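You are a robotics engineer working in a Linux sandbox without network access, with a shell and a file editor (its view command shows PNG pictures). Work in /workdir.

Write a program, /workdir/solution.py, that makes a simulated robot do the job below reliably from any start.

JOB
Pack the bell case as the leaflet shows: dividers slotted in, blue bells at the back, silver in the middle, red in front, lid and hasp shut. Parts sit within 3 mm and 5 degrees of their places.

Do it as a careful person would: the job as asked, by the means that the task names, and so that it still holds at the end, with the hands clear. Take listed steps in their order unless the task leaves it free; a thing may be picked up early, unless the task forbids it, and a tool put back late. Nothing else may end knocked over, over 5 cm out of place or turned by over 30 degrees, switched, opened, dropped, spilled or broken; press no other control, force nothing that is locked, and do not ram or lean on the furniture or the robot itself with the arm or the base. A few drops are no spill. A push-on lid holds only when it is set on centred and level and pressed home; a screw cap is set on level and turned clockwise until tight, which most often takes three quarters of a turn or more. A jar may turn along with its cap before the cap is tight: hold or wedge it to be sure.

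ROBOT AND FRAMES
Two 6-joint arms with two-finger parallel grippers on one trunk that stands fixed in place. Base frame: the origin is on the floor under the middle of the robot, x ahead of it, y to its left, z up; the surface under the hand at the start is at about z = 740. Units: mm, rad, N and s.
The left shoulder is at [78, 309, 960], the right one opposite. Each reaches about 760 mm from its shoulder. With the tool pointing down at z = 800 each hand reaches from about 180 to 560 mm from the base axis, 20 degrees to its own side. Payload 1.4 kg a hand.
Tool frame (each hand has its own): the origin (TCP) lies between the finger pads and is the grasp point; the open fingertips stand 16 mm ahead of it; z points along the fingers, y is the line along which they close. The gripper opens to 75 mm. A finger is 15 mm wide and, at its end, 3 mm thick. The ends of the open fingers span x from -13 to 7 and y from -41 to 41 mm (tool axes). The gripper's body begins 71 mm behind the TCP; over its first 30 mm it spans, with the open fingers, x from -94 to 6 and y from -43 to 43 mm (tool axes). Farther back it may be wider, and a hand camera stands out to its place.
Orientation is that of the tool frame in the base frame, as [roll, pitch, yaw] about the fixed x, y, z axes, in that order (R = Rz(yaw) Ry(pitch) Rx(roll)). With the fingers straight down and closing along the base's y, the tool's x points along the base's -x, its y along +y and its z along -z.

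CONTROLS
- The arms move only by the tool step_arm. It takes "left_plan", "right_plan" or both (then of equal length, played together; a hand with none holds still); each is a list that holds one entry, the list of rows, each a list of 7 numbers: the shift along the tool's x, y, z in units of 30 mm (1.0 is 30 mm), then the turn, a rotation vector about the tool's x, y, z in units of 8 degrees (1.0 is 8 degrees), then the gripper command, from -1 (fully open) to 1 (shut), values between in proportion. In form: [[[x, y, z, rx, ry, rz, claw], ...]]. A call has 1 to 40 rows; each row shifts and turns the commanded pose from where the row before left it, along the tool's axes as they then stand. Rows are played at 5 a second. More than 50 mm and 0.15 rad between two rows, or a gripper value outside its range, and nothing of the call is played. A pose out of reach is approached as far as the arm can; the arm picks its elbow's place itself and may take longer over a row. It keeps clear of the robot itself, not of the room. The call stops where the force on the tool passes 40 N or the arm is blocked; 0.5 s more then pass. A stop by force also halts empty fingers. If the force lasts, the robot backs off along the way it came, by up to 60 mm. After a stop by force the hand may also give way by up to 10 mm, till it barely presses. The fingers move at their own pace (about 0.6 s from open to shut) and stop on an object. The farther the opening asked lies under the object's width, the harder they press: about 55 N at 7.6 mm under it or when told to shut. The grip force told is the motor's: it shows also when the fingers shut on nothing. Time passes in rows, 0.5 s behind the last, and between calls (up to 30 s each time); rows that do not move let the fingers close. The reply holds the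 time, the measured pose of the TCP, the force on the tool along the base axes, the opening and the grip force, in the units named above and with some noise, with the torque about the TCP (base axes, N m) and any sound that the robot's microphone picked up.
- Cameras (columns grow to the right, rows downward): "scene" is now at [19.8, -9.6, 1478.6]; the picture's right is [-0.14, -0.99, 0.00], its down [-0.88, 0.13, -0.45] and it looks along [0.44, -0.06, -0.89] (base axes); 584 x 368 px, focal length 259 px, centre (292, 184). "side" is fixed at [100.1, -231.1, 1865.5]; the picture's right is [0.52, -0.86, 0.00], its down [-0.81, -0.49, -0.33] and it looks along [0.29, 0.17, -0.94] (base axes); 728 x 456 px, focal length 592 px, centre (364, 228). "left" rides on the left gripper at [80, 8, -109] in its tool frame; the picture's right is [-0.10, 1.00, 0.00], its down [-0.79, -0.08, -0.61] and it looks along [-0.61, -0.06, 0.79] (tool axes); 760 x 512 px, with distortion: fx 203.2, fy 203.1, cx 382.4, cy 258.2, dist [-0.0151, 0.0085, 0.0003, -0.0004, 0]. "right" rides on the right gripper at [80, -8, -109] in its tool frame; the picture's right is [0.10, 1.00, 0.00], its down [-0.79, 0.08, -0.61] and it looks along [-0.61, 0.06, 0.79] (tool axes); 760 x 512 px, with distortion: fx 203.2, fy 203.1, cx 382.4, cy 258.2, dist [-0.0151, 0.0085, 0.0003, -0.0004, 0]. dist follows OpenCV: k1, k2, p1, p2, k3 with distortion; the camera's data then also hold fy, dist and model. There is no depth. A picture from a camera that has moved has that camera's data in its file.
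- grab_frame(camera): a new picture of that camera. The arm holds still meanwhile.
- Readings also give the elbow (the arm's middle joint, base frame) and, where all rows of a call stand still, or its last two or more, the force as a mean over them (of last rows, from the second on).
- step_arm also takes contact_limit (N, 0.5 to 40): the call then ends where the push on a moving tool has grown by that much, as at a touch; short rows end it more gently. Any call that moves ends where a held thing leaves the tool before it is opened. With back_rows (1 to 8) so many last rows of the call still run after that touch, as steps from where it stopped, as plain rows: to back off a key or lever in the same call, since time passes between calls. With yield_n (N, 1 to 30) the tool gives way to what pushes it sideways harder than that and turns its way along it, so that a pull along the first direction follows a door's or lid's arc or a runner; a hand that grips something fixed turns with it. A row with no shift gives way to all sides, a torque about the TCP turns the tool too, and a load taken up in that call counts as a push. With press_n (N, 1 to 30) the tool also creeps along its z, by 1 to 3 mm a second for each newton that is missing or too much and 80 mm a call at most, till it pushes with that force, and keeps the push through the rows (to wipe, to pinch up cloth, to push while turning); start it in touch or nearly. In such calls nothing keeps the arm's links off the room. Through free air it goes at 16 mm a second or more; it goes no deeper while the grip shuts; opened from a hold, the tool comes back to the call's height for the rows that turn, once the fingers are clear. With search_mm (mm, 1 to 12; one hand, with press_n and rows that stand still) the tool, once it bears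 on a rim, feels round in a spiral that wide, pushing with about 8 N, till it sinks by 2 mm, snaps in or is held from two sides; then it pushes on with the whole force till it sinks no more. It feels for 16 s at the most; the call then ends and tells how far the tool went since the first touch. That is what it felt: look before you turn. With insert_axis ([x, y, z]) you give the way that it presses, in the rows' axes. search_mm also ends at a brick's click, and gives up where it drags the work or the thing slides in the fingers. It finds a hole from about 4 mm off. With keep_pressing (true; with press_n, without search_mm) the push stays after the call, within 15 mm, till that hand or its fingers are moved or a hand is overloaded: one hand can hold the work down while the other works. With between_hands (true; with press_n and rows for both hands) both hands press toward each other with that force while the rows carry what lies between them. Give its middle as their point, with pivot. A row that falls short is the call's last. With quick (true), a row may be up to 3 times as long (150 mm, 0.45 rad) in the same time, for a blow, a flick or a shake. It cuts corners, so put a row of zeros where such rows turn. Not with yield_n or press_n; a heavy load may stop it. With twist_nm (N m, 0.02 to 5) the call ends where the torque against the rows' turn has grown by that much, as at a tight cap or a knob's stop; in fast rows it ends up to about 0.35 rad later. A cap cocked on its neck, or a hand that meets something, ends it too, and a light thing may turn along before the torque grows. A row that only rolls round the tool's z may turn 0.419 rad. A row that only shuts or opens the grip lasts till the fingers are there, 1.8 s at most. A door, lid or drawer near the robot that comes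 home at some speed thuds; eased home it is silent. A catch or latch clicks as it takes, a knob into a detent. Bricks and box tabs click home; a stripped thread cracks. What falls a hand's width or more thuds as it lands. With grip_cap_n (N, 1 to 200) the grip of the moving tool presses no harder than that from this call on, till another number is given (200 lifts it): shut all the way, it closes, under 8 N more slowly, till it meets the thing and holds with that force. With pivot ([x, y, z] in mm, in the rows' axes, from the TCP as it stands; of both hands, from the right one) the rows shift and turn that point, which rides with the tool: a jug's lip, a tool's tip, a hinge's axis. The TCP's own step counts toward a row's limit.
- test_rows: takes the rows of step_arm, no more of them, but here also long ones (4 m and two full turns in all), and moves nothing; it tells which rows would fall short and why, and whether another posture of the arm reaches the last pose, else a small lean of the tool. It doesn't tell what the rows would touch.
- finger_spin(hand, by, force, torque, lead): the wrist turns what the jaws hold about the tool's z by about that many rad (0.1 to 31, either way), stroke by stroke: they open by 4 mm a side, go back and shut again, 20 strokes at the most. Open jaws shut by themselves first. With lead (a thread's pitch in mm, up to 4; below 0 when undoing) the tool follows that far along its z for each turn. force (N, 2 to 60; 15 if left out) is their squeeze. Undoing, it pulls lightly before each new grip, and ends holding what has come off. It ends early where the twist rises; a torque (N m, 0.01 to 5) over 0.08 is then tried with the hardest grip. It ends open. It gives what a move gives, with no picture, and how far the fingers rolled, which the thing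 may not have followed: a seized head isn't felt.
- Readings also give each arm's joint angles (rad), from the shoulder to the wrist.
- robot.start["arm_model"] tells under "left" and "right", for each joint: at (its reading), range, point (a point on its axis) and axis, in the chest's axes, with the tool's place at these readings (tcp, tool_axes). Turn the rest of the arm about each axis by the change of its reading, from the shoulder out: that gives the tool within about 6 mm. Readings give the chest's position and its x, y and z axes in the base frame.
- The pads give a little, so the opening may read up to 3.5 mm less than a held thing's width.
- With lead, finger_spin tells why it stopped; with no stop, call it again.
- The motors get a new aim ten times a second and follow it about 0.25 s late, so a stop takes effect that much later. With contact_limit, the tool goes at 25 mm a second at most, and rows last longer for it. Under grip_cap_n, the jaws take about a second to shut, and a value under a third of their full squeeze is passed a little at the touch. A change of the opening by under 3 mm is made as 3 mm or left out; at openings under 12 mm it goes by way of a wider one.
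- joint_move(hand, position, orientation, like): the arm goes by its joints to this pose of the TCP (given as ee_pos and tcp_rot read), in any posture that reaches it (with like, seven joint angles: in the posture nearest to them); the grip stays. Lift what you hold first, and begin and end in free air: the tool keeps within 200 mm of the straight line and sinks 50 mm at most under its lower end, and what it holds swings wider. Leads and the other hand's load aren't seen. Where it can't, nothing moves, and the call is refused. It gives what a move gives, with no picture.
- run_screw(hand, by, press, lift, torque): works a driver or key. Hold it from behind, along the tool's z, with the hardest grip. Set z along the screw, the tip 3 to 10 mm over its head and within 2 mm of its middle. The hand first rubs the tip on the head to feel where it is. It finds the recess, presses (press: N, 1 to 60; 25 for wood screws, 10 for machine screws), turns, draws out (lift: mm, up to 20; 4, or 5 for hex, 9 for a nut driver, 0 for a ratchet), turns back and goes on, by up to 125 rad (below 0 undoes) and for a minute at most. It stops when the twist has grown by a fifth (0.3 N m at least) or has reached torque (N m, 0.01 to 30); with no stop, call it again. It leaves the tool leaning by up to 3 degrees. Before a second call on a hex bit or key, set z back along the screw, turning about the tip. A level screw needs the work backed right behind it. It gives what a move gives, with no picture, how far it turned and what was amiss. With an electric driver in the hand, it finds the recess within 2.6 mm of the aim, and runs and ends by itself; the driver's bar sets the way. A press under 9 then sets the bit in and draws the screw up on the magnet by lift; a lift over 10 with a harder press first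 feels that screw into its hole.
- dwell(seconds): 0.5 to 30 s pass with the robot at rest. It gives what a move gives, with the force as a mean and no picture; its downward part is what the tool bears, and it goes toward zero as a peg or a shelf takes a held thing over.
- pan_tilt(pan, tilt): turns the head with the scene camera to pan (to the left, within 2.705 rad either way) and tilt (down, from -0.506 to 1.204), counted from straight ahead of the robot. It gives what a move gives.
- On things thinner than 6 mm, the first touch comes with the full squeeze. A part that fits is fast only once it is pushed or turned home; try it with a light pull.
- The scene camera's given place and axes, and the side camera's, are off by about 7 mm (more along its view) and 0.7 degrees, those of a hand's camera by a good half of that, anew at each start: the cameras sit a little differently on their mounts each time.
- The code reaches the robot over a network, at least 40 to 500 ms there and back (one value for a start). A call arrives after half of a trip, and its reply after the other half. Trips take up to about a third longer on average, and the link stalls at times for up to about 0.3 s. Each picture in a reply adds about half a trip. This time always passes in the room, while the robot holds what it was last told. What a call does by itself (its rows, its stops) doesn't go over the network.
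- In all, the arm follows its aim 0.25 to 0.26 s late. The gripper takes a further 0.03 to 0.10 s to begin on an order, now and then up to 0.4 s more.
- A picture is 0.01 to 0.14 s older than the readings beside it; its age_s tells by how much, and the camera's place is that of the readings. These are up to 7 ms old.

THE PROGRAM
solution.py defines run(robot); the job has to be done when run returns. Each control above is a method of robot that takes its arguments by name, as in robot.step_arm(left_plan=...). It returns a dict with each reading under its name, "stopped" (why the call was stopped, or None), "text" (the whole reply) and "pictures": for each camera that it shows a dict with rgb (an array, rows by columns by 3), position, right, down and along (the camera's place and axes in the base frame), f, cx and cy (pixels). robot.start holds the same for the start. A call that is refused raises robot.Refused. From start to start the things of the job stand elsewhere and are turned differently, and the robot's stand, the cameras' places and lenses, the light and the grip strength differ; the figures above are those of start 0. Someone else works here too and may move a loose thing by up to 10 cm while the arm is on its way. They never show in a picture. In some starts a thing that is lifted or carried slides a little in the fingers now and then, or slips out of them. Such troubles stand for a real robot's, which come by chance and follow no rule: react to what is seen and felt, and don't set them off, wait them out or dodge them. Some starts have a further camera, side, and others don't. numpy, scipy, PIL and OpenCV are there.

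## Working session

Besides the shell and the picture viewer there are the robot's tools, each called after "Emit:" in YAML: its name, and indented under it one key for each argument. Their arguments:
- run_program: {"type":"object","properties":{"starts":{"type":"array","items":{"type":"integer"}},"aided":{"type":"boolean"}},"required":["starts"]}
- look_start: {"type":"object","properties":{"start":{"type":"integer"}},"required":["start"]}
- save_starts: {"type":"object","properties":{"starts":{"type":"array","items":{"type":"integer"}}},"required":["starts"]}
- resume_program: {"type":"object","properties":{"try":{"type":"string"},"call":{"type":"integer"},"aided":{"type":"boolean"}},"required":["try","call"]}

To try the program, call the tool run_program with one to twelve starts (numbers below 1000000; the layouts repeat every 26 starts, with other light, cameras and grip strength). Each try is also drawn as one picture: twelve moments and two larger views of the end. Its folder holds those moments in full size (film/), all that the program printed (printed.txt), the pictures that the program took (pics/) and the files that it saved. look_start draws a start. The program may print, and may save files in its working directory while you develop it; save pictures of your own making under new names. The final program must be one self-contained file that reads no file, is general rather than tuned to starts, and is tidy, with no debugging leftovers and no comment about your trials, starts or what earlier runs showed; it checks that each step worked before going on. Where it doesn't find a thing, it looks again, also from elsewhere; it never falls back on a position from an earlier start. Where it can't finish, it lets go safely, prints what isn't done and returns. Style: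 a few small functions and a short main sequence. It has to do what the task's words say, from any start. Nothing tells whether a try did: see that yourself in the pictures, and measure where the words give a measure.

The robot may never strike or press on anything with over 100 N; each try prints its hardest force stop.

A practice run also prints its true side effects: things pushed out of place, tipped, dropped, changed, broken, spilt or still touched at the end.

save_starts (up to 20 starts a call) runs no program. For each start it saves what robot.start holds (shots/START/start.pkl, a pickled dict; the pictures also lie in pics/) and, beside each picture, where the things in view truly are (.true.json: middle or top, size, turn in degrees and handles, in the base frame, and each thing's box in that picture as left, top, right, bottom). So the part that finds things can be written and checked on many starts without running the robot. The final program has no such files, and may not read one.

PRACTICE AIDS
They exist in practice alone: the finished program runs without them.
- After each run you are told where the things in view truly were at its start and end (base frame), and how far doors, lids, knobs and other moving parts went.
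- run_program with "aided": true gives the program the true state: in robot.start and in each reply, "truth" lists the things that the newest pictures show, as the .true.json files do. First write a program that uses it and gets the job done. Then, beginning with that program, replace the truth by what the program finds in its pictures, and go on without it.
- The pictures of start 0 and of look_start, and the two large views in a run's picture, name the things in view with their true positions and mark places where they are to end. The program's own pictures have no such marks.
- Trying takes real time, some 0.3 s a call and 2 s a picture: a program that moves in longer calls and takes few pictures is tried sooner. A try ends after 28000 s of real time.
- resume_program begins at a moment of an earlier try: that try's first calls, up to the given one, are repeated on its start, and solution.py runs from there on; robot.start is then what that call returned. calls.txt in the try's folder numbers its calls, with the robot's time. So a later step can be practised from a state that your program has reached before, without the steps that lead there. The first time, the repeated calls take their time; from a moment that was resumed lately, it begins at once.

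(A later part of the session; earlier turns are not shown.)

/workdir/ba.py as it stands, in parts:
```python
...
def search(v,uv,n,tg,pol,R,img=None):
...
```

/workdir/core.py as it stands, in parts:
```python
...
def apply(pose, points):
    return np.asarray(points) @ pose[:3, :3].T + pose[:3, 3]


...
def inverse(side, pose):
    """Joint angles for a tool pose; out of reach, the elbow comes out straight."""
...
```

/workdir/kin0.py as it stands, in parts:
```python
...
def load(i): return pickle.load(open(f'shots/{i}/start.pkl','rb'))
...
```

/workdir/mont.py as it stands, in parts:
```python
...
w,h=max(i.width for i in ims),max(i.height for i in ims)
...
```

```bash
cd /workdir && cat src/40_arm.py src/50_table.py
```

```text
# ---------------------------------------------------------------- arms

JOINT_LOW = np.array([-148.0, -88, 30, -88, 2, -118])
JOINT_HIGH = np.array([173.0, 118, 175, 88, 178, 118])
FULL_GAP = 75.0


def forward(side, joints):
    """Tool pose for six joint angles; side is 1 for the left arm and -1 for the right."""
    a, b, c, d, e, f = joints
    return (flat(60, 300 * side, -side * a, 960) @ frame((20, 0, 0), (0, b, 0)) @ frame((0, 0, 264), (0, c - 90, 0))
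            @ frame((245, 0, 60), (0, d - 90, 0)) @ frame((0, 0, -74), (side * (e - 90), 0, 0))
            @ flat(0, 0, side * f) @ tool((-44, 0, -166.3), 0, 0))


def inverse(side, pose):
    """Joint angles for a tool pose; out of reach, the elbow comes out straight."""
    wrist = apply(pose, (-44, 0, -166.3)) - (60, 300 * side, 960)
    swing = np.degrees(np.arctan2(wrist[1], wrist[0]))
    hand = (flat(0, 0, -swing) @ pose @ tool((0, 0, 0), 0, 0))[:3, :3]
    pitch, roll, spin = Rotation.from_matrix(hand).as_euler('YXZ')
    out, high = np.hypot(*wrist[:2]) - 20 + 74 * np.sin(pitch), wrist[2] + 74 * np.cos(pitch)
    upper, fore = 264, np.hypot(245, 60)
    bend = np.arccos(np.clip((out ** 2 + high ** 2 - upper ** 2 - fore ** 2) / (2 * upper * fore), -1, 1))
    shoulder = np.arctan2(out, high) - np.arctan2(fore * np.sin(bend), upper + fore * np.cos(bend))
    elbow = bend + np.arctan2(60, 245)
    return np.r_[-side * swing, np.degrees([shoulder, elbow, pitch - shoulder - elbow + np.pi,
                                            np.pi / 2 + side * roll, side * spin])]


def blend(start, end, shares):
    """Tool poses on the straight way between two, with heading and tilt changing evenly."""
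    ends = [np.r_[pose[:3, 3], Rotation.from_matrix((pose @ tool((0, 0, 0), 0, 0))[:3, :3]).as_euler('ZYX', True)]
            for pose in (start, end)]
    steps = [ends[0] + (ends[1] - ends[0]) * share for share in shares]
    return [tool(step[:3], step[3], -step[4]) @ frame(turn=(-step[5], 0, 0)) for step in steps]


def hand_points(gap):
    """Points on the fingers, the gripper's body, its camera and the wrist."""
    fingers = [(x, s * (gap / 2 + y), z) for s in (1, -1) for x, y, z in
               ((6, 3, 16), (-5, 3, 16), (6, 8, -12), (-32, 5, -12), (6, 24, -52), (-64, 10, -50))]
    body = list(product((6, -44, -94), (-43, 0, 43), (-71, -101)))
    camera = [(x, y, z) for x, z in ((63, -122), (97, -96), (111, -114), (77, -140)) for y in (-32, 0, 32)]
    return np.array(fingers + body + camera + list(product((-9, -79), (-35, 35), (-166, -200))))


class Arm:
    """Moves one hand in true coordinates, making up for joint offsets, sag and friction."""

    def __init__(self, robot, name, side):
        self.robot, self.name, self.side = robot, name, side
        self.offsets, self.fix = np.zeros(6), np.eye(4)
        self.sag, self.drag = np.zeros(6), np.array([0.17, 0.35, 0.22, 0.25, 0.25, 0.25])
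        self.opening, self.load = FULL_GAP, None
        self.read(robot.start)
        self.aim = self.joints
        self.told_mount = inv(forward(side, self.joints)) @ View(robot.start['pictures'][name]).pose
        self.mount = self.told_mount

    def read(self, reply):
        pose = frame(reply[self.name + '_ee_pos'])
        pose[:3, :3] = Rotation.from_euler('xyz', reply[self.name + '_tcp_rot']).as_matrix()
        self.joints, self.gap = inverse(self.side, pose), reply[self.name + '_finger_gap']

    @property
    def pose(self):
        return self.fix @ forward(self.side, self.joints + self.offsets)

    def solve(self, pose):
        return inverse(self.side, inv(self.fix) @ pose) - self.offsets

    def slack(self, pose):
        """Degrees left to the nearest joint limit."""
        joints = self.solve(pose)
        return min((joints - JOINT_LOW).min(), (JOINT_HIGH - joints).min())

    def view(self):
        view = View(self.robot.grab_frame(camera=self.name)['pictures'][self.name])
        self.joints = inverse(self.side, view.pose @ inv(self.told_mount))
        view.pose = self.pose @ self.mount
        return view

    def play(self, steps, **options):
        """Sends shifts and turns of the commanded pose; returns why the arm stopped early, if it did."""
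        rows = [[*map(float, step / (30, 30, 30, 8, 8, 8)), 1 - 2 * self.opening / FULL_GAP] for step in steps]
        for first in range(0, len(rows), 40):
            reply = self.robot.step_arm(**{self.name + '_plan': [rows[first:first + 40]]}, **options)
            self.read(reply)
            if reply['stopped'] or 'out of reach' in reply['text']:
                self.aim = self.joints + self.sag
                return reply['stopped'] or f'the {self.name} arm fell short'
        return None

    def grip(self, opening):
        self.opening = opening
        self.play([np.zeros(6)] * 3)

    def follow(self, poses, touching=False, **options):
        """Plays a path. Each joint is led by its friction; what is missed in free air is learnt."""
        steps, last = [], self.joints
        if min(self.slack(pose) for pose in poses) < -10:
            raise Trouble(f'out of reach for the {self.name} arm')
        for joints in map(self.solve, poses):
            way = np.sign(joints - last)
            aim = joints + self.sag + way * self.drag
            steps.append(untwist(inv(forward(self.side, self.aim)) @ forward(self.side, aim)))
            self.aim, last = aim, joints
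        stopped = self.play(steps + [np.zeros(6)] * 2, **options)
        if not stopped and not touching:
            missed = np.clip(last - self.joints, -0.6, 0.6)
            self.sag = np.clip(self.sag + 0.5 * missed, -2.5, 2.5)
            self.drag = np.clip(self.drag + 0.08 * missed * way, 0.03, 0.8)
        return stopped

    def move(self, goal, step=25, **options):
        way = untwist(inv(self.pose) @ goal)
        count = int(np.ceil(max(norm(way[:3]) / step, norm(way[3:]) / 4.5, 1)))
        shares = 0.5 - 0.5 * np.cos(np.pi * np.arange(1, count + 1) / count)
        return self.follow(blend(self.pose, goal, shares), **options)

    def go(self, goal, step=25):
        stopped = self.move(goal, step)
        if stopped:
            raise Trouble(stopped)

    def settle(self, goal, point=(0, 0, 0), within=0.8, step=8):
        """Moves until a point that rides with the tool is where the goal pose has it."""
        for _ in range(5):
            if norm(apply(self.pose, point) - apply(goal, point)) < within:
                return
            self.go(goal, step)


# ---------------------------------------------------------------- what stands on the table

def lid_pose(angle):
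    """The lid's frame in the case's; shut, it lies on the middle of the rim."""
    return frame((86, 0, CASE_RIM), (0, angle, 0)) @ frame((-86, 0, 0))


class Part:
    """A divider or a bell; its pose counts from its holder, which is a thing or an arm."""

    def __init__(self, kind, holder, pose):
        self.kind, self.holder, self.local = kind, holder, pose
        self.is_bell = kind not in ('long', 'short')
        self.half = {'long': LONG, 'short': SHORT}.get(kind)
        self.solid = divider_shape(self.half) if self.half else (np.zeros((0, 4, 3)), BELL_BOXES)
        self.extent = (21, 21, 84) if self.is_bell else (self.half, 2, DIVIDER_HEIGHT)

    @property
    def pose(self):
        return self.holder.pose @ self.local

    def shape(self, eye):
        return (bell_outline(eye), []) if self.is_bell else self.solid

    def corners(self):
        x, y, z = self.extent
        return np.array(list(product((-x, 0, x), (-y, y), (0, z / 2))))


class Thing:
    """The case, the rack or the tray."""

    def __init__(self, table, index, name, shape, marks, surround):
        self.table, self.name, self.slots = table, name, slice(12 + 3 * index, 15 + 3 * index)
        self.bare, self.marks, self.surround = shape, marks, surround

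    @property
    def pose(self):
        return flat(*self.table.state[self.slots], TABLE)

    def parts(self):
        return [part for part in self.table.parts if part.holder is self]

    def shape(self, _eye):
        return (np.concatenate([self.bare[0]] + [moved(part.local, part.solid[0]) for part in self.parts()]),
                self.bare[1] + [block for part in self.parts() for block in placed(part.local, part.solid[1])])


class Table:
    """Keeps a Kalman estimate of both arms' joint offsets and of where the things stand."""

    def __init__(self, robot):
        def marks(half_x, half_y, z, limit=np.inf):
            points = ring(half_x, half_y, z, ANY, 20)[:, 0]
            return points[points[:, 0] < limit]

        self.robot, self.parts, self.lid = robot, [], 100.0
        self.left, self.right = self.arms = Arm(robot, 'left', 1), Arm(robot, 'right', -1)
        self.state, self.cov = np.zeros(21), np.diag([1.5 ** 2] * 12 + [0.0] * 9)
        lid = lid_pose(self.lid)
        self.case = Thing(self, 0, 'case', case_shape(),
                          np.r_[marks(80, 88, 52), marks(80, 88, 8), marks(40, 55, 8),
                                apply(lid, np.r_[marks(80, 88, 4), marks(80, 88, 40)])],
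                          np.r_[marks(100, 112, 0, 60), apply(lid, marks(100, 112, 45, 60))])
        self.rack = Thing(self, 1, 'rack', rack_shape(), marks(78, 88, 8), marks(98, 108, 8))
        self.tray = Thing(self, 2, 'tray', tray_shape(), marks(117.5, 117.5, 11),
                          np.r_[marks(103, 103, 11), marks(133, 133, 11)])

    def doubt(self, thing, mm, degrees):
        extra = np.zeros(21)
        extra[thing.slots] = mm ** 2, mm ** 2, degrees ** 2
        return np.diag(extra)

    def spot(self, view, thing):
        """Finds a thing anywhere in a picture of the head camera; tells whether it did."""
        place, share = search_table(view, table_cues(view)[thing.name], thing.marks, thing.surround)
        x, match = fit(view, thing.shape, lambda x: flat(*(place + x * (12, 8, 3)), TABLE), 3, [])
        place = place + x * (12, 8, 3)
        note('spot', thing.name, place, share, match)
        if share < 0.3 or match < 0.25:
            return False
        if norm((place - self.state[thing.slots]) / (30, 30, 5)) > 1:
            self.state[thing.slots] = place
            self.cov[thing.slots], self.cov[:, thing.slots] = 0, 0
        self.cov += self.doubt(thing, 9, 1.5)
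        return True

    def blocks(self, arm, *without):
        """What hides things from a hand's camera."""
        return placed(arm.pose, hand_boxes(arm.gap)) + [
            block for part in self.parts if part not in without for block in placed(part.pose, part.solid[1])]

    def look(self, arm, thing):
        """Fits a thing in a new picture of the hand's camera, and corrects the arm by it."""
        def in_tool(state):
            return inv(forward(arm.side, arm.joints + state[own])) @ flat(*state[thing.slots], TABLE)

        view, own = arm.view(), slice(0, 6) if arm is self.left else slice(6, 12)
        guess, noise = in_tool(self.state), np.diag([0.8, 0.8, 0.8, 0.25, 0.25, 0.25]) ** 2
        slopes = np.stack([untwist(in_tool(self.state + 0.01 * e) @ inv(guess)) / 0.01 for e in np.eye(21)], 1)
        hand, blocks, found = arm.pose, self.blocks(arm, *thing.parts()), []
        for mm, degrees, starts in ((2, 1, 150), (12, 5, 700)):
            spread = np.linalg.cholesky(slopes @ (self.cov + self.doubt(thing, mm, degrees)) @ slopes.T + 3 * noise)
            x, match = fit(view, thing.shape, lambda x: hand @ twist(spread @ x) @ guess, 6, blocks, starts)
            found.append((match, *spread @ x))
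            if match > 0.55:
                break
        match, *error = max(found)
        surprise = error @ inv(slopes @ self.cov @ slopes.T + noise) @ error
        note('look', arm.name, thing.name, match, np.array(error), surprise)
        if match < 0.3:
            raise Trouble(f'the {thing.name} is not where it was')
        self.cov += self.doubt(thing, 20, 8) if surprise > 20 else self.doubt(thing, 0.2, 0.1)
        gain = self.cov @ slopes.T @ inv(slopes @ self.cov @ slopes.T + noise)
        self.state, self.cov = self.state + gain @ error, self.cov - gain @ slopes @ self.cov
        self.left.offsets, self.right.offsets = self.state[:6], self.state[6:12]
        arm.fix = thing.pose @ inv(twist(error) @ guess) @ inv(forward(arm.side, arm.joints + arm.offsets))
        view.pose = arm.pose @ arm.mount
        return view

    def measure(self, view, arm, part, spread, starts=60):
        """Refines a part's pose along the axes that the spread allows; returns the match."""
        axes, pose = np.diag(spread)[:, np.array(spread) > 0], part.pose
        blocks = self.blocks(arm, part) + placed(self.case.pose, self.case.bare[1][:4])
        if part.holder is not arm:
            blocks += placed(part.holder.pose, part.holder.bare[1])
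        x, match = fit(view, part.shape, lambda x: pose @ twist(axes @ x), axes.shape[1], blocks, starts)
        note('measure', part.kind, match, axes @ x)
        part.local = part.local @ twist(axes @ x)
        return match

    def obstacles(self, *without):
        """What a hand has to keep clear of; the leaflet stands behind the tray."""
        lid = self.case.pose @ lid_pose(self.lid)
        boxes = [box((-86, -95, 0), (86, 95, 46), lid), box((-140, -14, -5), (-86, 14, 30), lid),
                 box((-999, -999, 0), (999, 999, TABLE)), box((150, -260, 0), (300, 200, 330), self.tray.pose)]
        boxes += [wall for thing in (self.case, self.rack, self.tray) for wall in placed(thing.pose, thing.bare[1][:4])]
        return boxes + [box((-x, -y, 0), (x, y, z), part.pose) for part in self.parts for x, y, z in [part.extent]
                        if part not in without and part.holder not in self.arms]

    def room(self, arm, poses, points, *without):
        """The least of the clearance in mm and the joints' slack in degrees over some poses."""
        return min(clearance(np.concatenate([apply(pose, points) for pose in poses]), self.obstacles(*without)),
                   min(map(arm.slack, poses)) + 5)

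    def travel(self, arm, goal):
        """Takes a hand to the goal, drawing it back on the way as far as the lid and the rest require."""
        def room(route):
            stops = [arm.pose] + route
            return self.room(arm, [pose for a, b in zip(stops, stops[1:])
                                   for pose in blend(a, b, np.linspace(0, 1, 12))], points)

        points = hand_points(max(arm.gap, arm.opening))
        if arm.load:
            points = np.r_[points, apply(arm.load.local, arm.load.corners())]
        height = max(arm.pose[2, 3], goal[2, 3], TABLE + 150)
        routes = [[goal]] + [[frame((-back, 0, height - pose[2, 3])) @ pose for pose in (arm.pose, goal)] + [goal]
                             for back in (0, 40, 80, 120, 160)]
        enough = min(self.room(arm, [arm.pose, goal], points) - 2, 15)
        route = max(routes, key=lambda route: min(room(route), enough))
        note('travel', arm.name, len(route), room(route), enough)
        for pose in route:
            arm.go(pose)
```

```bash
cd /workdir && cat src/60_job.py dev.py ov.py x_lid.py
```

```text
# ---------------------------------------------------------------- the job

def note(*words):
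    pass


def park(table, arm):
    table.travel(arm, tool((240, 480 * arm.side, 960), 0, 0))


def survey(table):
    """Finds the three things with the head camera, from other directions if need be."""
    missing = [table.case, table.rack, table.tray]
    for pan, tilt in ((0.1, 1.08), (0.45, 1.0), (-0.35, 1.0), (0.1, 0.85)):
        table.robot.pan_tilt(pan=pan, tilt=tilt)
        view = View(table.robot.grab_frame(camera='scene')['pictures']['scene'])
        missing = [thing for thing in missing if not table.spot(view, thing)]
        if not missing:
            return
    raise Trouble(f'the {missing[0].name} was not found')


def calibrate(table, arm):
    """Finds where the hand's camera truly sits, from the open fingers in its picture."""
    spread, found = np.array([3, 3, 5, 0.5, 0.5, 0.5]), []
    for heading in (20, 50, -10):
        table.travel(arm, tool((340, 360 * arm.side, 910), heading * arm.side, 5))
        view, edges = arm.view(), finger_edges(arm.gap, arm.side)
        view.pose = np.eye(4)
        x, match = fit(view, lambda _: (edges, []), lambda x: twist(x * spread) @ inv(arm.told_mount), 6, [])
        found.append((match, *x))
        note('calibrate', match, x * spread)
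        if match > 0.78:
            break
    arm.mount = arm.told_mount @ inv(twist(max(found)[1:] * spread))


def overlook(table, arm, thing, turn=0):
    """Looks at a thing from well above its front."""
    poses = [thing.pose @ tool((x, y, 170), heading, tilt) for x, y, heading, tilt in
             product((-30, -60, -90), (0, 40 * arm.side), (turn, turn - 25 * arm.side), (10, 25, 40))]
    points = hand_points(arm.gap)
    table.travel(arm, max(poses, key=lambda pose: min(table.room(arm, [pose], points), 25)))
    return table.look(arm, thing)


def grasp_pose(part, heading, tilt):
    """The hand in the frame of a part that it holds."""
    return tool((0, 0, 70 if part.is_bell else 38), heading, tilt)


def lift_of(part):
    return 96 if part.is_bell else 62


def best_heading(table, arm, part, place, tilt):
    """How well, and with which heading, a hand can hold a part at a place and above it."""
    def merit(heading):
        low = place @ grasp_pose(part, heading, tilt)
        poses = [low, up(lift_of(part) / 2) @ low, up(lift_of(part)) @ low]
        return min(table.room(arm, poses, hand_points(26), part), 14) - 0.02 * abs(arm.solve(low)[5])

    return max((merit(heading), heading) for heading in (range(-180, 180, 10) if part.is_bell else (0, 180)))


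def plan(table, arm, part, goal):
    """The merit, tilt and headings of the best grasp that suits both the part's place and the goal."""
    options = []
    for tilt in (20, 25, 30, 35) if part.is_bell else (5, 15, 25, 35, 42):
        (here, take), (there, put) = (best_heading(table, arm, part, place, tilt) for place in (part.pose, goal))
        options.append((min(here, there) - 0.03 * tilt, tilt, take, put))
    return max(options)


def pick(table, arm, part, heading, tilt):
    holder = part.holder
    grasp = grasp_pose(part, heading, tilt)
    arm.opening = 26
    table.travel(arm, up(lift_of(part)) @ part.pose @ grasp)
    table.measure(table.look(arm, holder), arm, part, (3, 3, 0, 0, 0, 0) if part.is_bell else (3, 0.5, 0, 0, 0, 0.3))
    arm.go(up(32) @ part.pose @ grasp, 12)
    table.measure(table.look(arm, holder), arm, part, (1, 1, 0, 0, 0, 0) if part.is_bell else (1, 0.5, 0, 0, 0, 0.3))
    arm.settle(part.pose @ grasp)
    arm.grip(0)
    note('grip', arm.gap, untwist(inv(grasp) @ inv(part.pose) @ arm.pose))
    shift = untwist(inv(arm.pose) @ part.pose @ grasp)
    part.local = twist(shift * (1, 0, 1, 0, 1, 0)) @ inv(grasp_pose(part, 0, tilt))
    part.holder, arm.load = arm, part
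    arm.go(up(lift_of(part)) @ arm.pose, 10)


def put(table, arm, holder, place, heading):
    part = arm.load

    def hand(height):
        return up(height) @ holder.pose @ place @ flat(0, 0, heading) @ inv(part.local)

    table.travel(arm, hand(lift_of(part)))
    view = table.look(arm, holder)
    table.measure(view, arm, part, (1, 0.3, 1, 0.2, 1, 0.2))
    arm.settle(hand(53), part.local[:3, 3], 2)
    view = table.look(arm, holder)
    arm.settle(hand(51), part.local[:3, 3])
    for height in (40, 25, 0):
        stopped = arm.move(hand(height), 4, touching=True)
        note('down', height, stopped, untwist(inv(holder.pose @ place @ flat(0, 0, heading)) @ part.pose))
    part.local, part.holder, arm.load = place, holder, None
    arm.grip(24)
    arm.go(up(lift_of(part)) @ arm.pose, 12)
    table.measure(table.look(arm, holder), arm, part, (1.5, 1.5, 0, 0, 0, 0) if part.is_bell else (1, 1, 3, 0, 2, 0.5))


def run(robot):
    table = Table(robot)
    for arm in table.arms:
        arm.go(tool((240, 480 * arm.side, 960), 0, 0))
    dividers = [Part(kind, table.rack, flat(x, 0, 90, TRAY_FLOOR))
                for kind, x in (('long', 60), ('long', 20), ('short', -20), ('short', -60))]
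    table.parts += dividers
    survey(table)
    calibrate(table, table.left)
    overlook(table, table.left, table.rack)
    overlook(table, table.left, table.case)
    slots = [flat(26.25, 0, 90, CASE_FLOOR), flat(-26.25, 0, 90, CASE_FLOOR),
             flat(0, -29.3, 0, CASE_FLOOR), flat(0, 29.3, 0, CASE_FLOOR)]
    for part, slot in zip(dividers, slots):
        merit, tilt, take, leave = plan(table, table.left, part, table.case.pose @ slot)
        note('plan', merit, tilt, take, leave)
        pick(table, table.left, part, take, tilt)
        put(table, table.left, table.case, slot, leave)
    park(table, table.left)
    calibrate(table, table.right)
    overlook(table, table.right, table.tray)
    overlook(table, table.right, table.tray, 30)
    overlook(table, table.right, table.case)
    park(table, table.right)
"""Development only: logs every call of the robot with its reply into log.pkl."""
import pickle, numpy as np
class Logged:
    def __init__(s, robot):
        s._r = robot; s.start = robot.start; s.Refused = robot.Refused; s._f = open('log.pkl', 'wb'); s.n = 0
        s._put('start', {}, robot.start)
    def _put(s, name, kw, r):
        pickle.dump((name, kw, r), s._f); s._f.flush()
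    def __getattr__(s, name):
        fn = getattr(s._r, name)
        def call(**kw):
            r = fn(**kw); s._last = r; s.n += 1; s._put(name, kw, r); return r
        return call
def read(path):
    out = []
    with open(path + '/log.pkl', 'rb') as f:
        while True:
            try: out.append(pickle.load(f))
            except EOFError: return out
def shots(path):
    """[(call number, camera, picture, last readings)]"""
    out = []; last = None
    for i, (name, kw, r) in enumerate(read(path)):
        if 'left_ee_pos' in r: last = r
        if name == 'grab_frame':
            for c, p in r['pictures'].items(): out.append((i, c, p, last))
    return out

CUR=[None]
_oi=Logged.__init__
def _ni(s,robot): _oi(s,robot); CUR[0]=s; s.loud=0
Logged.__init__=_ni
def note(*w):
    f=lambda x: np.array2string(np.asarray(x,float),precision=1,suppress_small=True,max_line_width=200,floatmode='fixed') if isinstance(x,(np.ndarray,list,tuple)) else '%.2f'%x if isinstance(x,float) else str(x)
    line='%3d '%(CUR[0].n if CUR[0] else 0)+' '.join(map(f,w))
    if CUR[0] is None or getattr(CUR[0],'loud',0): print(line)
    else: open('notes.txt','a').write(line+'\n')
def hook(g): g['note']=note
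class Replay:
    """plays back a log: for checking vision offline (valid as long as the calls stay the same in kind)"""
    class Refused(Exception): pass
        s.L=read(path); s.start=s.L[0][2]; s.n=0; s.loud=1; CUR[0]=s
    def __getattr__(s,name):
        def call(**kw):
            if name=='grab_frame':
                while s.L[s.n+1][0]!='grab_frame': s.n+=1
            elif s.L[s.n+1][0]=='grab_frame': return next(r for n,k,r in s.L[s.n::-1] if 'left_ee_pos' in r)
            s.n+=1; return s.L[s.n][2]
        return call
"""replays a run with core.py and draws the fitted edges: ov.py rundir call,call,... [crop] [scale]"""
import sys,dev,core,ba,numpy as np,cv2,importlib.util
d=sys.argv[1]; want=[int(x) for x in sys.argv[2].split(',')]; crop=tuple(map(int,sys.argv[3].split(','))) if len(sys.argv)>3 else (200,60,560,330); sc=int(sys.argv[4]) if len(sys.argv)>4 else 2
sp=importlib.util.spec_from_file_location('sol',d+'/solution.py'); S=importlib.util.module_from_spec(sp); sp.loader.exec_module(S)
R=dev.Replay(d); ims={}; of=S.fit
def fit(view,shape,pose_at,size,blocks,*a,**k):
    x,q=of(view,shape,pose_at,size,blocks,*a,**k)
    if R.n in want:
        T=pose_at(x); e,own=shape(S.apply(S.inv(T),view.pose[:3,3])); P=S.apply(T,e[:,0]); P=P[view.shows(P,S.placed(T,own)+list(blocks))]
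        class V: rgb=next(iter(R.L[R.n][2]['pictures'].values()))['rgb']
        first=R.n not in ims
        ims[R.n]=ba.overlay(V,view.pixels(P),None,sc,(0,255,0) if first else (0,255,255),ims.get(R.n),1.4)
    return x,q
S.fit=fit
def note(*w):
    if R.n>max(want): raise IndexError
S.note=note
try: S._run(R)
except IndexError: pass
ba.save('v/a.png',[ims[n][crop[1]*sc:crop[3]*sc,crop[0]*sc:crop[2]*sc] for n in want if n in ims],2 if len(want)<5 else 3)
import pickle
def hasp_pose(lid,hasp): return lid_pose(lid)@frame((-88,0,11),(0,hasp,0))
def run(robot):
    table=Table(robot); arm=table.left
    for a in table.arms: a.go(tool((240, 480 * a.side, 960), 0, 0))
    rng=np.random.default_rng(0); out=[]
    for a in table.arms:
      for k in range(150):
        while True:
            T=tool((rng.uniform(170,400),a.side*rng.uniform(-150,250),rng.uniform(780,930)),-a.side*rng.uniform(-20,90),rng.uniform(0,60))
            if a.slack(T)>2: break
        e=untwist(inv(forward(a.side,a.aim))@T)/(30,30,30,8,8,8)
        r=robot.test_rows(**{a.name+'_plan':[[[*map(float,e),-1]]]}); out.append((a.side,T,r['text']))
    pickle.dump(out,open('reach.pkl','wb'))
    survey(table); calibrate(table,arm); overlook(table,arm,table.rack); overlook(table,arm,table.case); robot.loud=1
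    C=table.case.pose
    def truth(tag):
        T=robot.grab_frame(camera='left')['truth']
        print(tag,[(t['name'][-4:],t.get('now'),t['centre']) for t in T if 'l case'==t['name'][-6:] or 'hasp' in t['name']])
    def at(lid): return C@tool(apply(hasp_pose(lid,80),(0,0,-32)),0,30+max(lid,0)*.25)
    def snd(r): return [l for l in r['text'].split('\n') if not l.startswith(('left','right','chest','head','clock'))]
    arm.opening=50
    table.travel(arm,at(100)@up(-70)); arm.go(at(100),10)
    arm.opening=0; arm.play([np.zeros(6)]*6,grip_cap_n=10)
    note(arm.follow([at(a) for a in np.linspace(100,-2,40)[1:]],touching=True))
    arm.grip(50); truth('free')
    arm.go(arm.pose@up(-50)); arm.grip(12)
    def push(h,tilt=40): return C@tool(apply(hasp_pose(0,h),(-2,0,-32)),0,tilt)@frame((0,0,-16))
    arm.go(push(110)); truth('pre')
    for h0,h1 in ((110,70),(70,40),(40,20),(20,5),(5,-5),(-5,-15)):
        st=arm.follow([push(a) for a in np.linspace(h0,h1,8)[1:]],touching=True); r=robot._last; note(h1,st,apply(inv(C)@arm.pose,(0,0,16)),r['left_mean force'],str(snd(r))); truth('')
    for k in range(1,5):
        arm.follow([C@frame((7*k,0,-3*k))@inv(C)@push(-15)]*3,touching=True); r=robot._last; note(k,apply(inv(C)@arm.pose,(0,0,16)),r['left_mean force'],str(snd(r))); truth('')
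    arm.go(up(30)@push(40),10); truth('end')
```

View /workdir/start0/pics/000_scene.png

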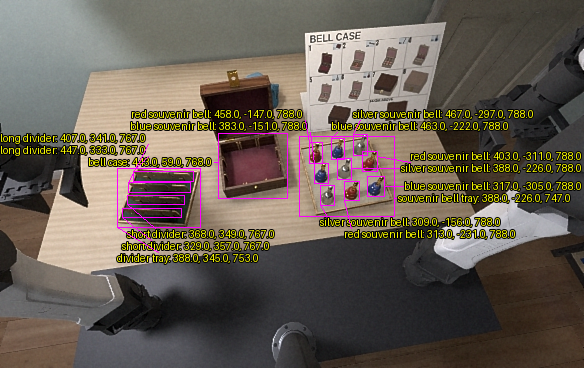

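```bash
cd /workdir && ls runs runs/007_start0 runs/011_start0 && cat runs/007_start0/notes.txt | tail -30 && cat mont.py && python3 -c "
import json
T=json.load(open('shots/0/pics/000_scene.true.json'))
print(type(T))
for t in (T if isinstance(T,list) else T['things']): print(t)
" | cut -c1-330; grep -n "^def \|^class " ba.py
```

```text
runs:
003_start0
004_start0
005_start10
005_start12
005_start14
005_start21
005_start24
005_start3
006_start2
007_start0
008_start4
009_start0
010_start0
011_start0

runs/007_start0:
calls.txt
film
film.png
log.pkl
pics
printed.txt
solution.py

runs/011_start0:
calls.txt
film
film.png
log.pkl
notes.txt
pics
printed.txt
reach.pkl
solution.py
import sys
from PIL import Image
# usage: mont.py out cols scale crop(l,t,r,b|-) files...
out,cols,sc,crop=sys.argv[1],int(sys.argv[2]),float(sys.argv[3]),sys.argv[4]
ims=[Image.open(f).convert('RGB') for f in sys.argv[5:]]
if crop!='-': ims=[im.crop(tuple(map(int,crop.split(',')))) for im in ims]
ims=[im.resize((int(im.width*sc),int(im.height*sc)),Image.BICUBIC) for im in ims]
w,h=max(i.width for i in ims),max(i.height for i in ims)
M=Image.new('RGB',(w*cols,h*((len(ims)+cols-1)//cols)))
for j,im in enumerate(ims): M.paste(im,((j%cols)*w,(j//cols)*h))
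M.save(out)
<class 'dict'>
{'name': 'bell case', 'centre': [443.0, 59.0, 768.0], 'size': [189.0, 179.0, 56.0], 'yaw': -86.0, 'tilt': 0, 'foot_top_z': [740.0, 796.0], 'box': [218, 133, 287, 198]}
{'name': 'long divider', 'centre': [447.0, 333.0, 767.0], 'size': [171.0, 2.0, 42.0], 'yaw': -101.0, 'tilt': 0, 'foot_top_z': [746.0, 788.0], 'box': [133, 171, 193, 181]}
{'name': 'short divider', 'centre': [368.0, 349.0, 767.0], 'size': [153.0, 2.0, 42.0], 'yaw': -101.0, 'tilt': 180, 'foot_top_z': [746.0, 788.0], 'box': [127, 195, 184, 204]}
{'name': 'long divider', 'centre': [407.0, 341.0, 767.0], 'size': [171.0, 2.0, 42.0], 'yaw': -101.0, 'tilt': 0, 'foot_top_z': [746.0, 788.0], 'box': [128, 182, 190, 192]}
{'name': 'short divider', 'centre': [329.0, 357.0, 767.0], 'size': [153.0, 2.0, 42.0], 'yaw': -101.0, 'tilt': 180, 'foot_top_z': [746.0, 788.0], 'box': [122, 208, 181, 217]}
{'name': 'blue souvenir bell', 'centre': [463.0, -222.0, 788.0], 'size': [40.0, 42.0, 84.0], 'yaw': 93.0, 'tilt': 0, 'foot_top_z': [746.0, 830.0], 'box': [331, 138, 344, 159]}
{'name': 'blue souvenir bell', 'centre': [317.0, -305.0, 788.0], 'size': [40.0, 42.0, 84.0], 'yaw': 93.0, 'tilt': 0, 'foot_top_z': [746.0, 830.0], 'box': [367, 176, 384, 196]}
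{'name': 'blue souvenir bell', 'centre': [383.0, -151.0, 788.0], 'size': [40.0, 42.0, 84.0], 'yaw': 93.0, 'tilt': 0, 'foot_top_z': [746.0, 830.0], 'box': [314, 163, 328, 183]}
{'name': 'silver souvenir bell', 'centre': [309.0, -156.0, 788.0], 'size': [40.0, 42.0, 84.0], 'yaw': 93.0, 'tilt': 0, 'foot_top_z': [746.0, 830.0], 'box': [320, 185, 334, 205]}
{'name': 'silver souvenir bell', 'centre': [467.0, -297.0, 788.0], 'size': [40.0, 42.0, 84.0], 'yaw': 93.0, 'tilt': 0, 'foot_top_z': [746.0, 830.0], 'box': [353, 134, 367, 155]}
{'name': 'silver souvenir bell', 'centre': [388.0, -226.0, 788.0], 'size': [40.0, 42.0, 84.0], 'yaw': 93.0, 'tilt': 0, 'foot_top_z': [746.0, 830.0], 'box': [337, 158, 351, 179]}
{'name': 'red souvenir bell', 'centre': [403.0, -311.0, 788.0], 'size': [40.0, 42.0, 84.0], 'yaw': -112.0, 'tilt': 0, 'foot_top_z': [746.0, 830.0], 'box': [362, 151, 377, 171]}
{'name': 'red souvenir bell', 'centre': [458.0, -147.0, 788.0], 'size': [40.0, 42.0, 84.0], 'yaw': 93.0, 'tilt': 0, 'foot_top_z': [746.0, 830.0], 'box': [309, 142, 322, 163]}
{'name': 'red souvenir bell', 'centre': [313.0, -231.0, 788.0], 'size': [40.0, 42.0, 84.0], 'yaw': 93.0, 'tilt': 0, 'foot_top_z': [746.0, 830.0], 'box': [344, 181, 359, 200]}
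{'name': 'divider tray', 'centre': [388.0, 345.0, 753.0], 'size': [200.0, 180.0, 26.0], 'yaw': -101.0, 'tilt': 0, 'foot_top_z': [740.0, 766.0], 'box': [117, 168, 200, 227]}
{'name': 'souvenir bell tray', 'centre': [388.0, -226.0, 747.0], 'size': [240.0, 240.0, 14.0], 'yaw': -87.0, 'tilt': 0, 'foot_top_z': [740.0, 754.0], 'box': [299, 136, 394, 216]}
6:def frame(p=(0,0,0),R=np.eye(3)):
8:def twist(x): return frame(x[:3],Rot.from_rotvec(np.radians(x[3:6])).as_matrix())
9:def untwist(T): return np.r_[T[:3,3],np.degrees(Rot.from_matrix(T[:3,:3]).as_rotvec())]
11:def ap(T,P): return np.asarray(P)@T[:3,:3].T+T[:3,3]
12:def flat(x,y,yaw,z=740): return twist([x,y,z,0,0,yaw])
13:def toolpose(r,h): return frame(r[h+'_ee_pos'],Rot.from_euler('xyz',r[h+'_tcp_rot']).as_matrix())
14:class View:
28:def look(img,uv): return map_coordinates(img,[uv[...,1],uv[...,0]],order=1,mode='nearest')
29:def hidden(eye,P,boxes):
37:def hand_mask(v,M,gap):
43:def samples(segs,step=6):
49:def pts(segs,I,t):
53:def normals(v,C,P,D,Bd):
57:def search(v,uv,n,tg,pol,R,img=None):
67:def overlay(v,uv,crop=None,sc=3,col=(0,255,0),im=None,gain=1):
72:def save(name,ims,cols=2):
76:def coarse(v,C,P,D,Bd,rng=7):
83:class Obs: pass
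84:def bundle(obs,model,g,free,radii,step=6,verbose=True):
107:def profiles(v,uv,n,tg,W,R):
120:def multistart(pos,st,J,sig,K=150,seed=0):
130:def refit(o,model,g,sig,R,K=150,step=6):
140:def bundle(obs,model,g,free,radii,step=6,verbose=True,fixpose=False):cat: runs/007_start0/notes.txt: No such file or directory
```

```bash
cd /workdir && ls runs/007_start0/pics | tail -8; python3 mont.py v/a.png 2 1.3 100,20,660,420 runs/007_start0/pics/104_right.png runs/007_start0/pics/106_right.png runs/007_start0/pics/108_right.png $(ls runs/005_start12/pics/*right.png | tail -1); python3 - <<'E'
import pickle,numpy as np,collections
from core import *
D=pickle.load(open('runs/011_start0/reach.pkl','rb'))
c=collections.Counter(t[:60] for s,T,t in D)
for s,T,t in D[:6]: print(s,T[:3,3].round(),t)
print(len(c))
E
```

```text
124_right.json
124_right.png
126_right.json
126_right.png
128_right.json
128_right.png
130_right.json
130_right.png
1 [317. -42. 786.] left hand would fall short: row 1 (row 1: the arm would meet the robot's body; short by 139.0 mm and 0.227 rad; no clear posture reaches the last pose from here; it does with the tool turned by [-0.087, 0.244, 0.0] rad about the base axes)
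1 [380.  93. 889.] every row is in reach
1 [210. 195. 861.] left hand would fall short: row 1 (row 1: the arm would meet the robot's body; short by 134.0 mm and 0.209 rad; no clear posture reaches the last pose from here; it does with the tool turned by [0.052, 0.262, 0.0] rad about the base axes)
1 [ 177. -100.  881.] left hand would fall short: row 1 (row 1: the arm would meet the robot's body; short by 375.0 mm and 0.681 rad; another posture of the arm reaches the last pose)
1 [258. 249. 927.] every row is in reach
1 [328.   6. 800.] every row is in reach
3Traceback (most recent call last):
  File "/workdir/mont.py", line 5, in <module>
    ims=[Image.open(f).convert('RGB') for f in sys.argv[5:]]
         ~~~~~~~~~~^^^
    fp = builtins.open(filename, "rb")
FileNotFoundError: [Errno 2] No such file or directory: 'runs/007_start0/pics/104_right.png'
```

View /workdir/v/a.png

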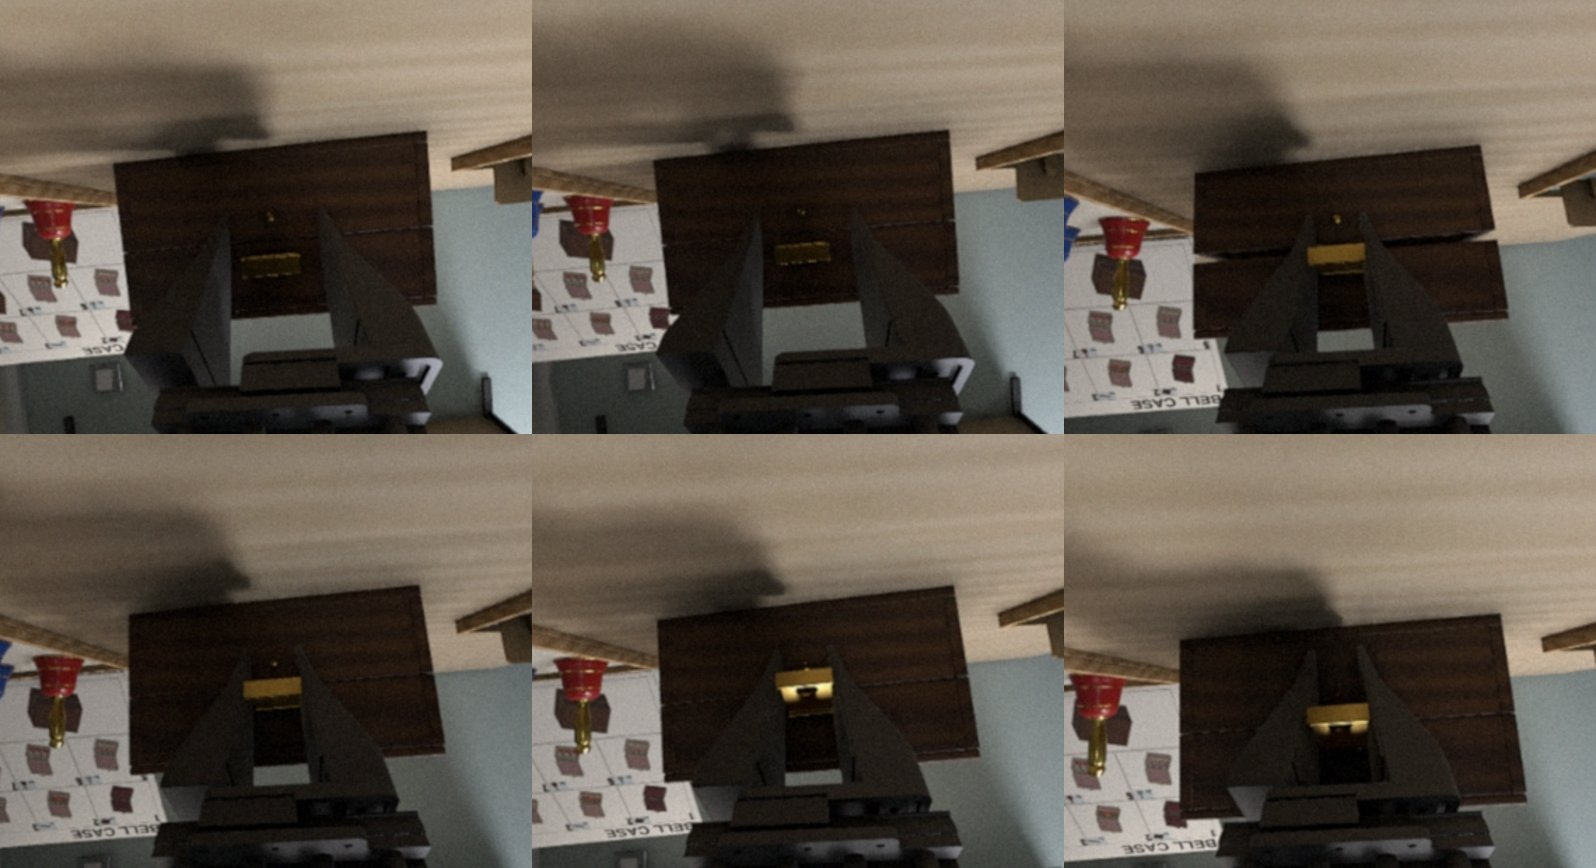

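```bash
cd /workdir && python3 mont.py v/a.png 2 1.3 100,20,660,420 runs/007_start0/pics/126_right.png runs/007_start0/pics/128_right.png runs/007_start0/pics/130_right.png $(ls runs/005_start12/pics/*right.png | tail -1); python3 - <<'E'
import pickle,numpy as np,collections,re
from core import *
D=pickle.load(open('runs/011_start0/reach.pkl','rb'))
c=collections.Counter(t[:75] for s,T,t in D); print(c)
# features: which points near the body
rows=[]
for s,T,t in D:
    bad='would meet' in t
    j=inverse(s,T); w=apply(T,(-44,0,-166.3)); cam=apply(T,(80,0,-109)); mot=apply(T,(-94,0,-86))
    m=re.search(r'short by ([\d.]+)',t)
    rows.append((np.hypot(*w[:2]),bad,s,*T[:3,3],*w,*cam,float(m.group(1)) if m else 0,j[0],j[1]))
rows.sort()
np.set_printoptions(suppress=True,linewidth=200,precision=0)
R=np.array(rows)
print(R[(R[:,0]>120)&(R[:,0]<215)][::2])
print(R[(R[:,0]>215)&(R[:,1]>0)])
E
```

```text
Counter({'every row is in reach': 221, "left hand would fall short: row 1 (row 1: the arm would meet the robot's bo": 40, "right hand would fall short: row 1 (row 1: the arm would meet the robot's b": 39})
[[ 122.    1.   -1.  195.  -77.  794.  101.  -69.  938.   60.  -66.  808.  291.   80.   13.]
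 [ 127.    1.    1.  216.   23.  857.  125.   25. 1003.   82.   26.  873.  309.   77.    8.]
 [ 129.    1.    1.  204.  -38.  890.  124.   36. 1023.  104.   54.  889.  327.   76.   -1.]
 [ 145.    1.   -1.  189.  -33.  827.  144.  -17.  992.   71.    8.  879.  316.   74.   16.]
 [ 149.    1.   -1.  256.   65.  841.  149.    8.  963.  137.    2.  827.  361.   74.   19.]
 [ 154.    1.   -1.  247.   14.  904.  148.  -44. 1031.  131.  -54.  896.  286.   71.   -3.]
 [ 162.    1.   -1.  171. -116.  895.   72. -145. 1033.   41. -153.  901.  214.   85.  -29.]
 [ 165.    1.   -1.  247.  -12.  910.  153.  -62. 1046.  128.  -76.  912.  259.   69.   -8.]
 [ 166.    1.   -1.  231. -114.  894.  127. -107. 1031.   96. -105.  898.  219.   71.  -14.]
 [ 171.    0.    1.  208.    8.  917.  165.   47. 1078.  113.   93.  961.    0.   67.   -5.]
 [ 182.    1.   -1.  302.  -12.  794.  182.  -15.  917.  167.  -15.  782.  317.   67.   27.]
 [ 186.    1.    1.  205.  -60.  848.  186.    8. 1005.  169.   66.  882.  271.   67.   12.]
 [ 192.    0.   -1.  208.  -58.  924.  184.  -55. 1094.   93.  -44.  994.    0.   63.   -0.]
 [ 193.    0.   -1.  212.  -38.  929.  191.  -31. 1099.  102.   -2.  999.    0.   64.    6.]
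 [ 199.    1.   -1.  170. -103.  825.  170. -103.  997.  101. -183.  910.  188.   61.   -3.]
 [ 199.    0.    1.  244.  -75.  881.  185.  -74. 1043.  116.  -72.  925.    0.   71.   27.]
 [ 203.    0.    1.  303.  -71.  901.  203.   -4. 1024.  191.    4.  888.    0.   65.   12.]
 [ 204.    1.    1.  188.   64.  805.  202.   26.  972.  158.  141.  912.  125.   63.   21.]
 [ 206.    0.    1.  248.  -29.  862.  205.   18. 1022.  161.   66.  902.    0.   63.    9.]
 [ 210.    1.   -1.  294.  121.  832.  206.   42.  956.  194.   31.  821.  114.   67.   29.]
 [ 212.    1.   -1.  182.   61.  792.  204.   60.  963.   89.   67.  890.  350.   68.   35.]
 [ 213.    0.    1.  294.   27.  920.  213.    5. 1070.  166.   -9.  943.    0.   63.   13.]]
[[ 216.    1.    1.  290.   35.  823.  212.   42.  976.  158.   47.  851.   39.   59.   14.]
 [ 217.    1.   -1.  287. -111.  830.  178. -125.  963.  153. -128.  829.  219.   56.   -1.]
 [ 218.    1.    1.  238.   80.  801.  206.   69.  970.  125.   42.  864.  255.   58.   13.]
 [ 221.    1.   -1.  174.   84.  861.  194.  106. 1030.  113.   19.  963.   93.   72.   37.]
 [ 224.    1.   -1.  260.   96.  797.  215.   61.  959.  159.   18.  842.   65.   67.   32.]
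 [ 225.    1.   -1.  219.   98.  799.  214.   70.  969.  198.  -18.  865.   82.   67.   33.]
 [ 226.    1.    1.  211.    5.  789.  225.  -19.  959.  166.   83.  891.   76.   63.   30.]
 [ 228.    1.    1.  173.  135.  888.  133.  185. 1047.   92.  236.  927.  147.   58.  -42.]
 [ 230.    1.    1.  199.   96.  821.  211.   91.  992.  108.  134.  913.  221.   54.    6.]
 [ 231.    1.   -1.  284. -170.  819.  166. -160.  945.  150. -159.  809.  191.   53.   -2.]
 [ 232.    1.    1.  310.  -73.  798.  231.  -17.  940.  200.    5.  809.  120.   62.   30.]
 [ 235.    1.    1.  171.  138.  881.  125.  199. 1036.   91.  243.  911.  152.   57.  -48.]
 [ 236.    1.    1.  317.  -42.  786.  225.  -72.  929.  189.  -84.  798.  139.   66.   42.]
 [ 239.    1.   -1.  234. -132.  862.  171. -166. 1018.  119. -195.  895.  165.   50.  -25.]
 [ 240.    1.   -1.  327.   88.  828.  209.  118.  949.  196.  121.  813.  120.   70.   46.]
 [ 241.    1.   -1.  173. -181.  854.  118. -210. 1015.   59. -242.  895.  148.   57.  -49.]
 [ 243.    1.   -1.  289. -147.  820.  188. -154.  959.  155. -156.  827.  190.   49.   -4.]
 [ 247.    1.    1.  211.  149.  793.  187.  161.  963.  107.  202.  860.  180.   47.   -5.]
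 [ 250.    1.   -1.  226. -172.  906.  137. -209. 1049.  101. -223.  918.  133.   50.  -51.]
 [ 252.    1.   -1.  181. -113.  782.  220. -122.  949.  101.  -92.  889.  245.   48.   13.]
 [ 252.    1.    1.  218.   94.  782.  233.   96.  953.  121.   81.  876.  240.   50.   16.]
 [ 261.    1.   -1.  236. -172.  808.  169. -198.  964.  114. -220.  841.  156.   43.  -19.]
 [ 266.    1.   -1.  327. -157.  792.  225. -142.  930.  193. -137.  798.   93.   44.   13.]
 [ 271.    1.    1.  210.  195.  861.  180.  202. 1030.   94.  222.  925.  134.   39.  -29.]
 [ 273.    1.   -1.  202. -173.  830.  227. -151.  998.  137. -230.  934.   81.   42.   -0.]
 [ 286.    1.   -1.  244. -215.  803.  175. -226.  960.  115. -235.  838.  132.   33.  -22.]
 [ 287.    1.    1.  208.  126.  833.  194.  211.  982.  186.  258.  854.   45.   34.  -21.]
 [ 294.    1.    1.  300.  225.  838.  194.  221.  974.  164.  220.  841.   34.   30.  -20.]
 [ 299.    1.    1.  226.  205.  814.  218.  204.  986.  117.  193.  894.  150.   31.  -10.]
 [ 300.    1.    1.  216.  225.  794.  204.  221.  966.  111.  188.  871.  158.   29.  -10.]
 [ 301.    1.    1.  267.  245.  842.  175.  245.  988.  132.  245.  858.  110.   25.  -38.]
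 [ 302.    1.    1.  235.  221.  843.  176.  245. 1002.  115.  270.  882.   99.   25.  -39.]
 [ 312.    1.    1.  231.  195.  821.  198.  241.  983.  156.  298.  866.    4.   23.  -24.]
 [ 316.    1.    1.  212.  235.  900.  131.  288. 1043.   99.  308.  912.   65.   10.  -71.]
 [ 325.    1.    1.  233.  225.  784.  234.  225.  956.  128.  226.  869.  132.   23.   -1.]
 [ 354.    1.    1.  267.  201.  793.  218.  279.  938.  196.  315.  808.   69.    7.   -4.]
 [ 362.    1.   -1.  173. -223.  828.  138. -334.  954.  133. -351.  819.   91.  -24.  -23.]
 [ 371.    1.    1.  309.  235.  791.  238.  284.  940.  199.  312.  812.   59.    5.    1.]]
```

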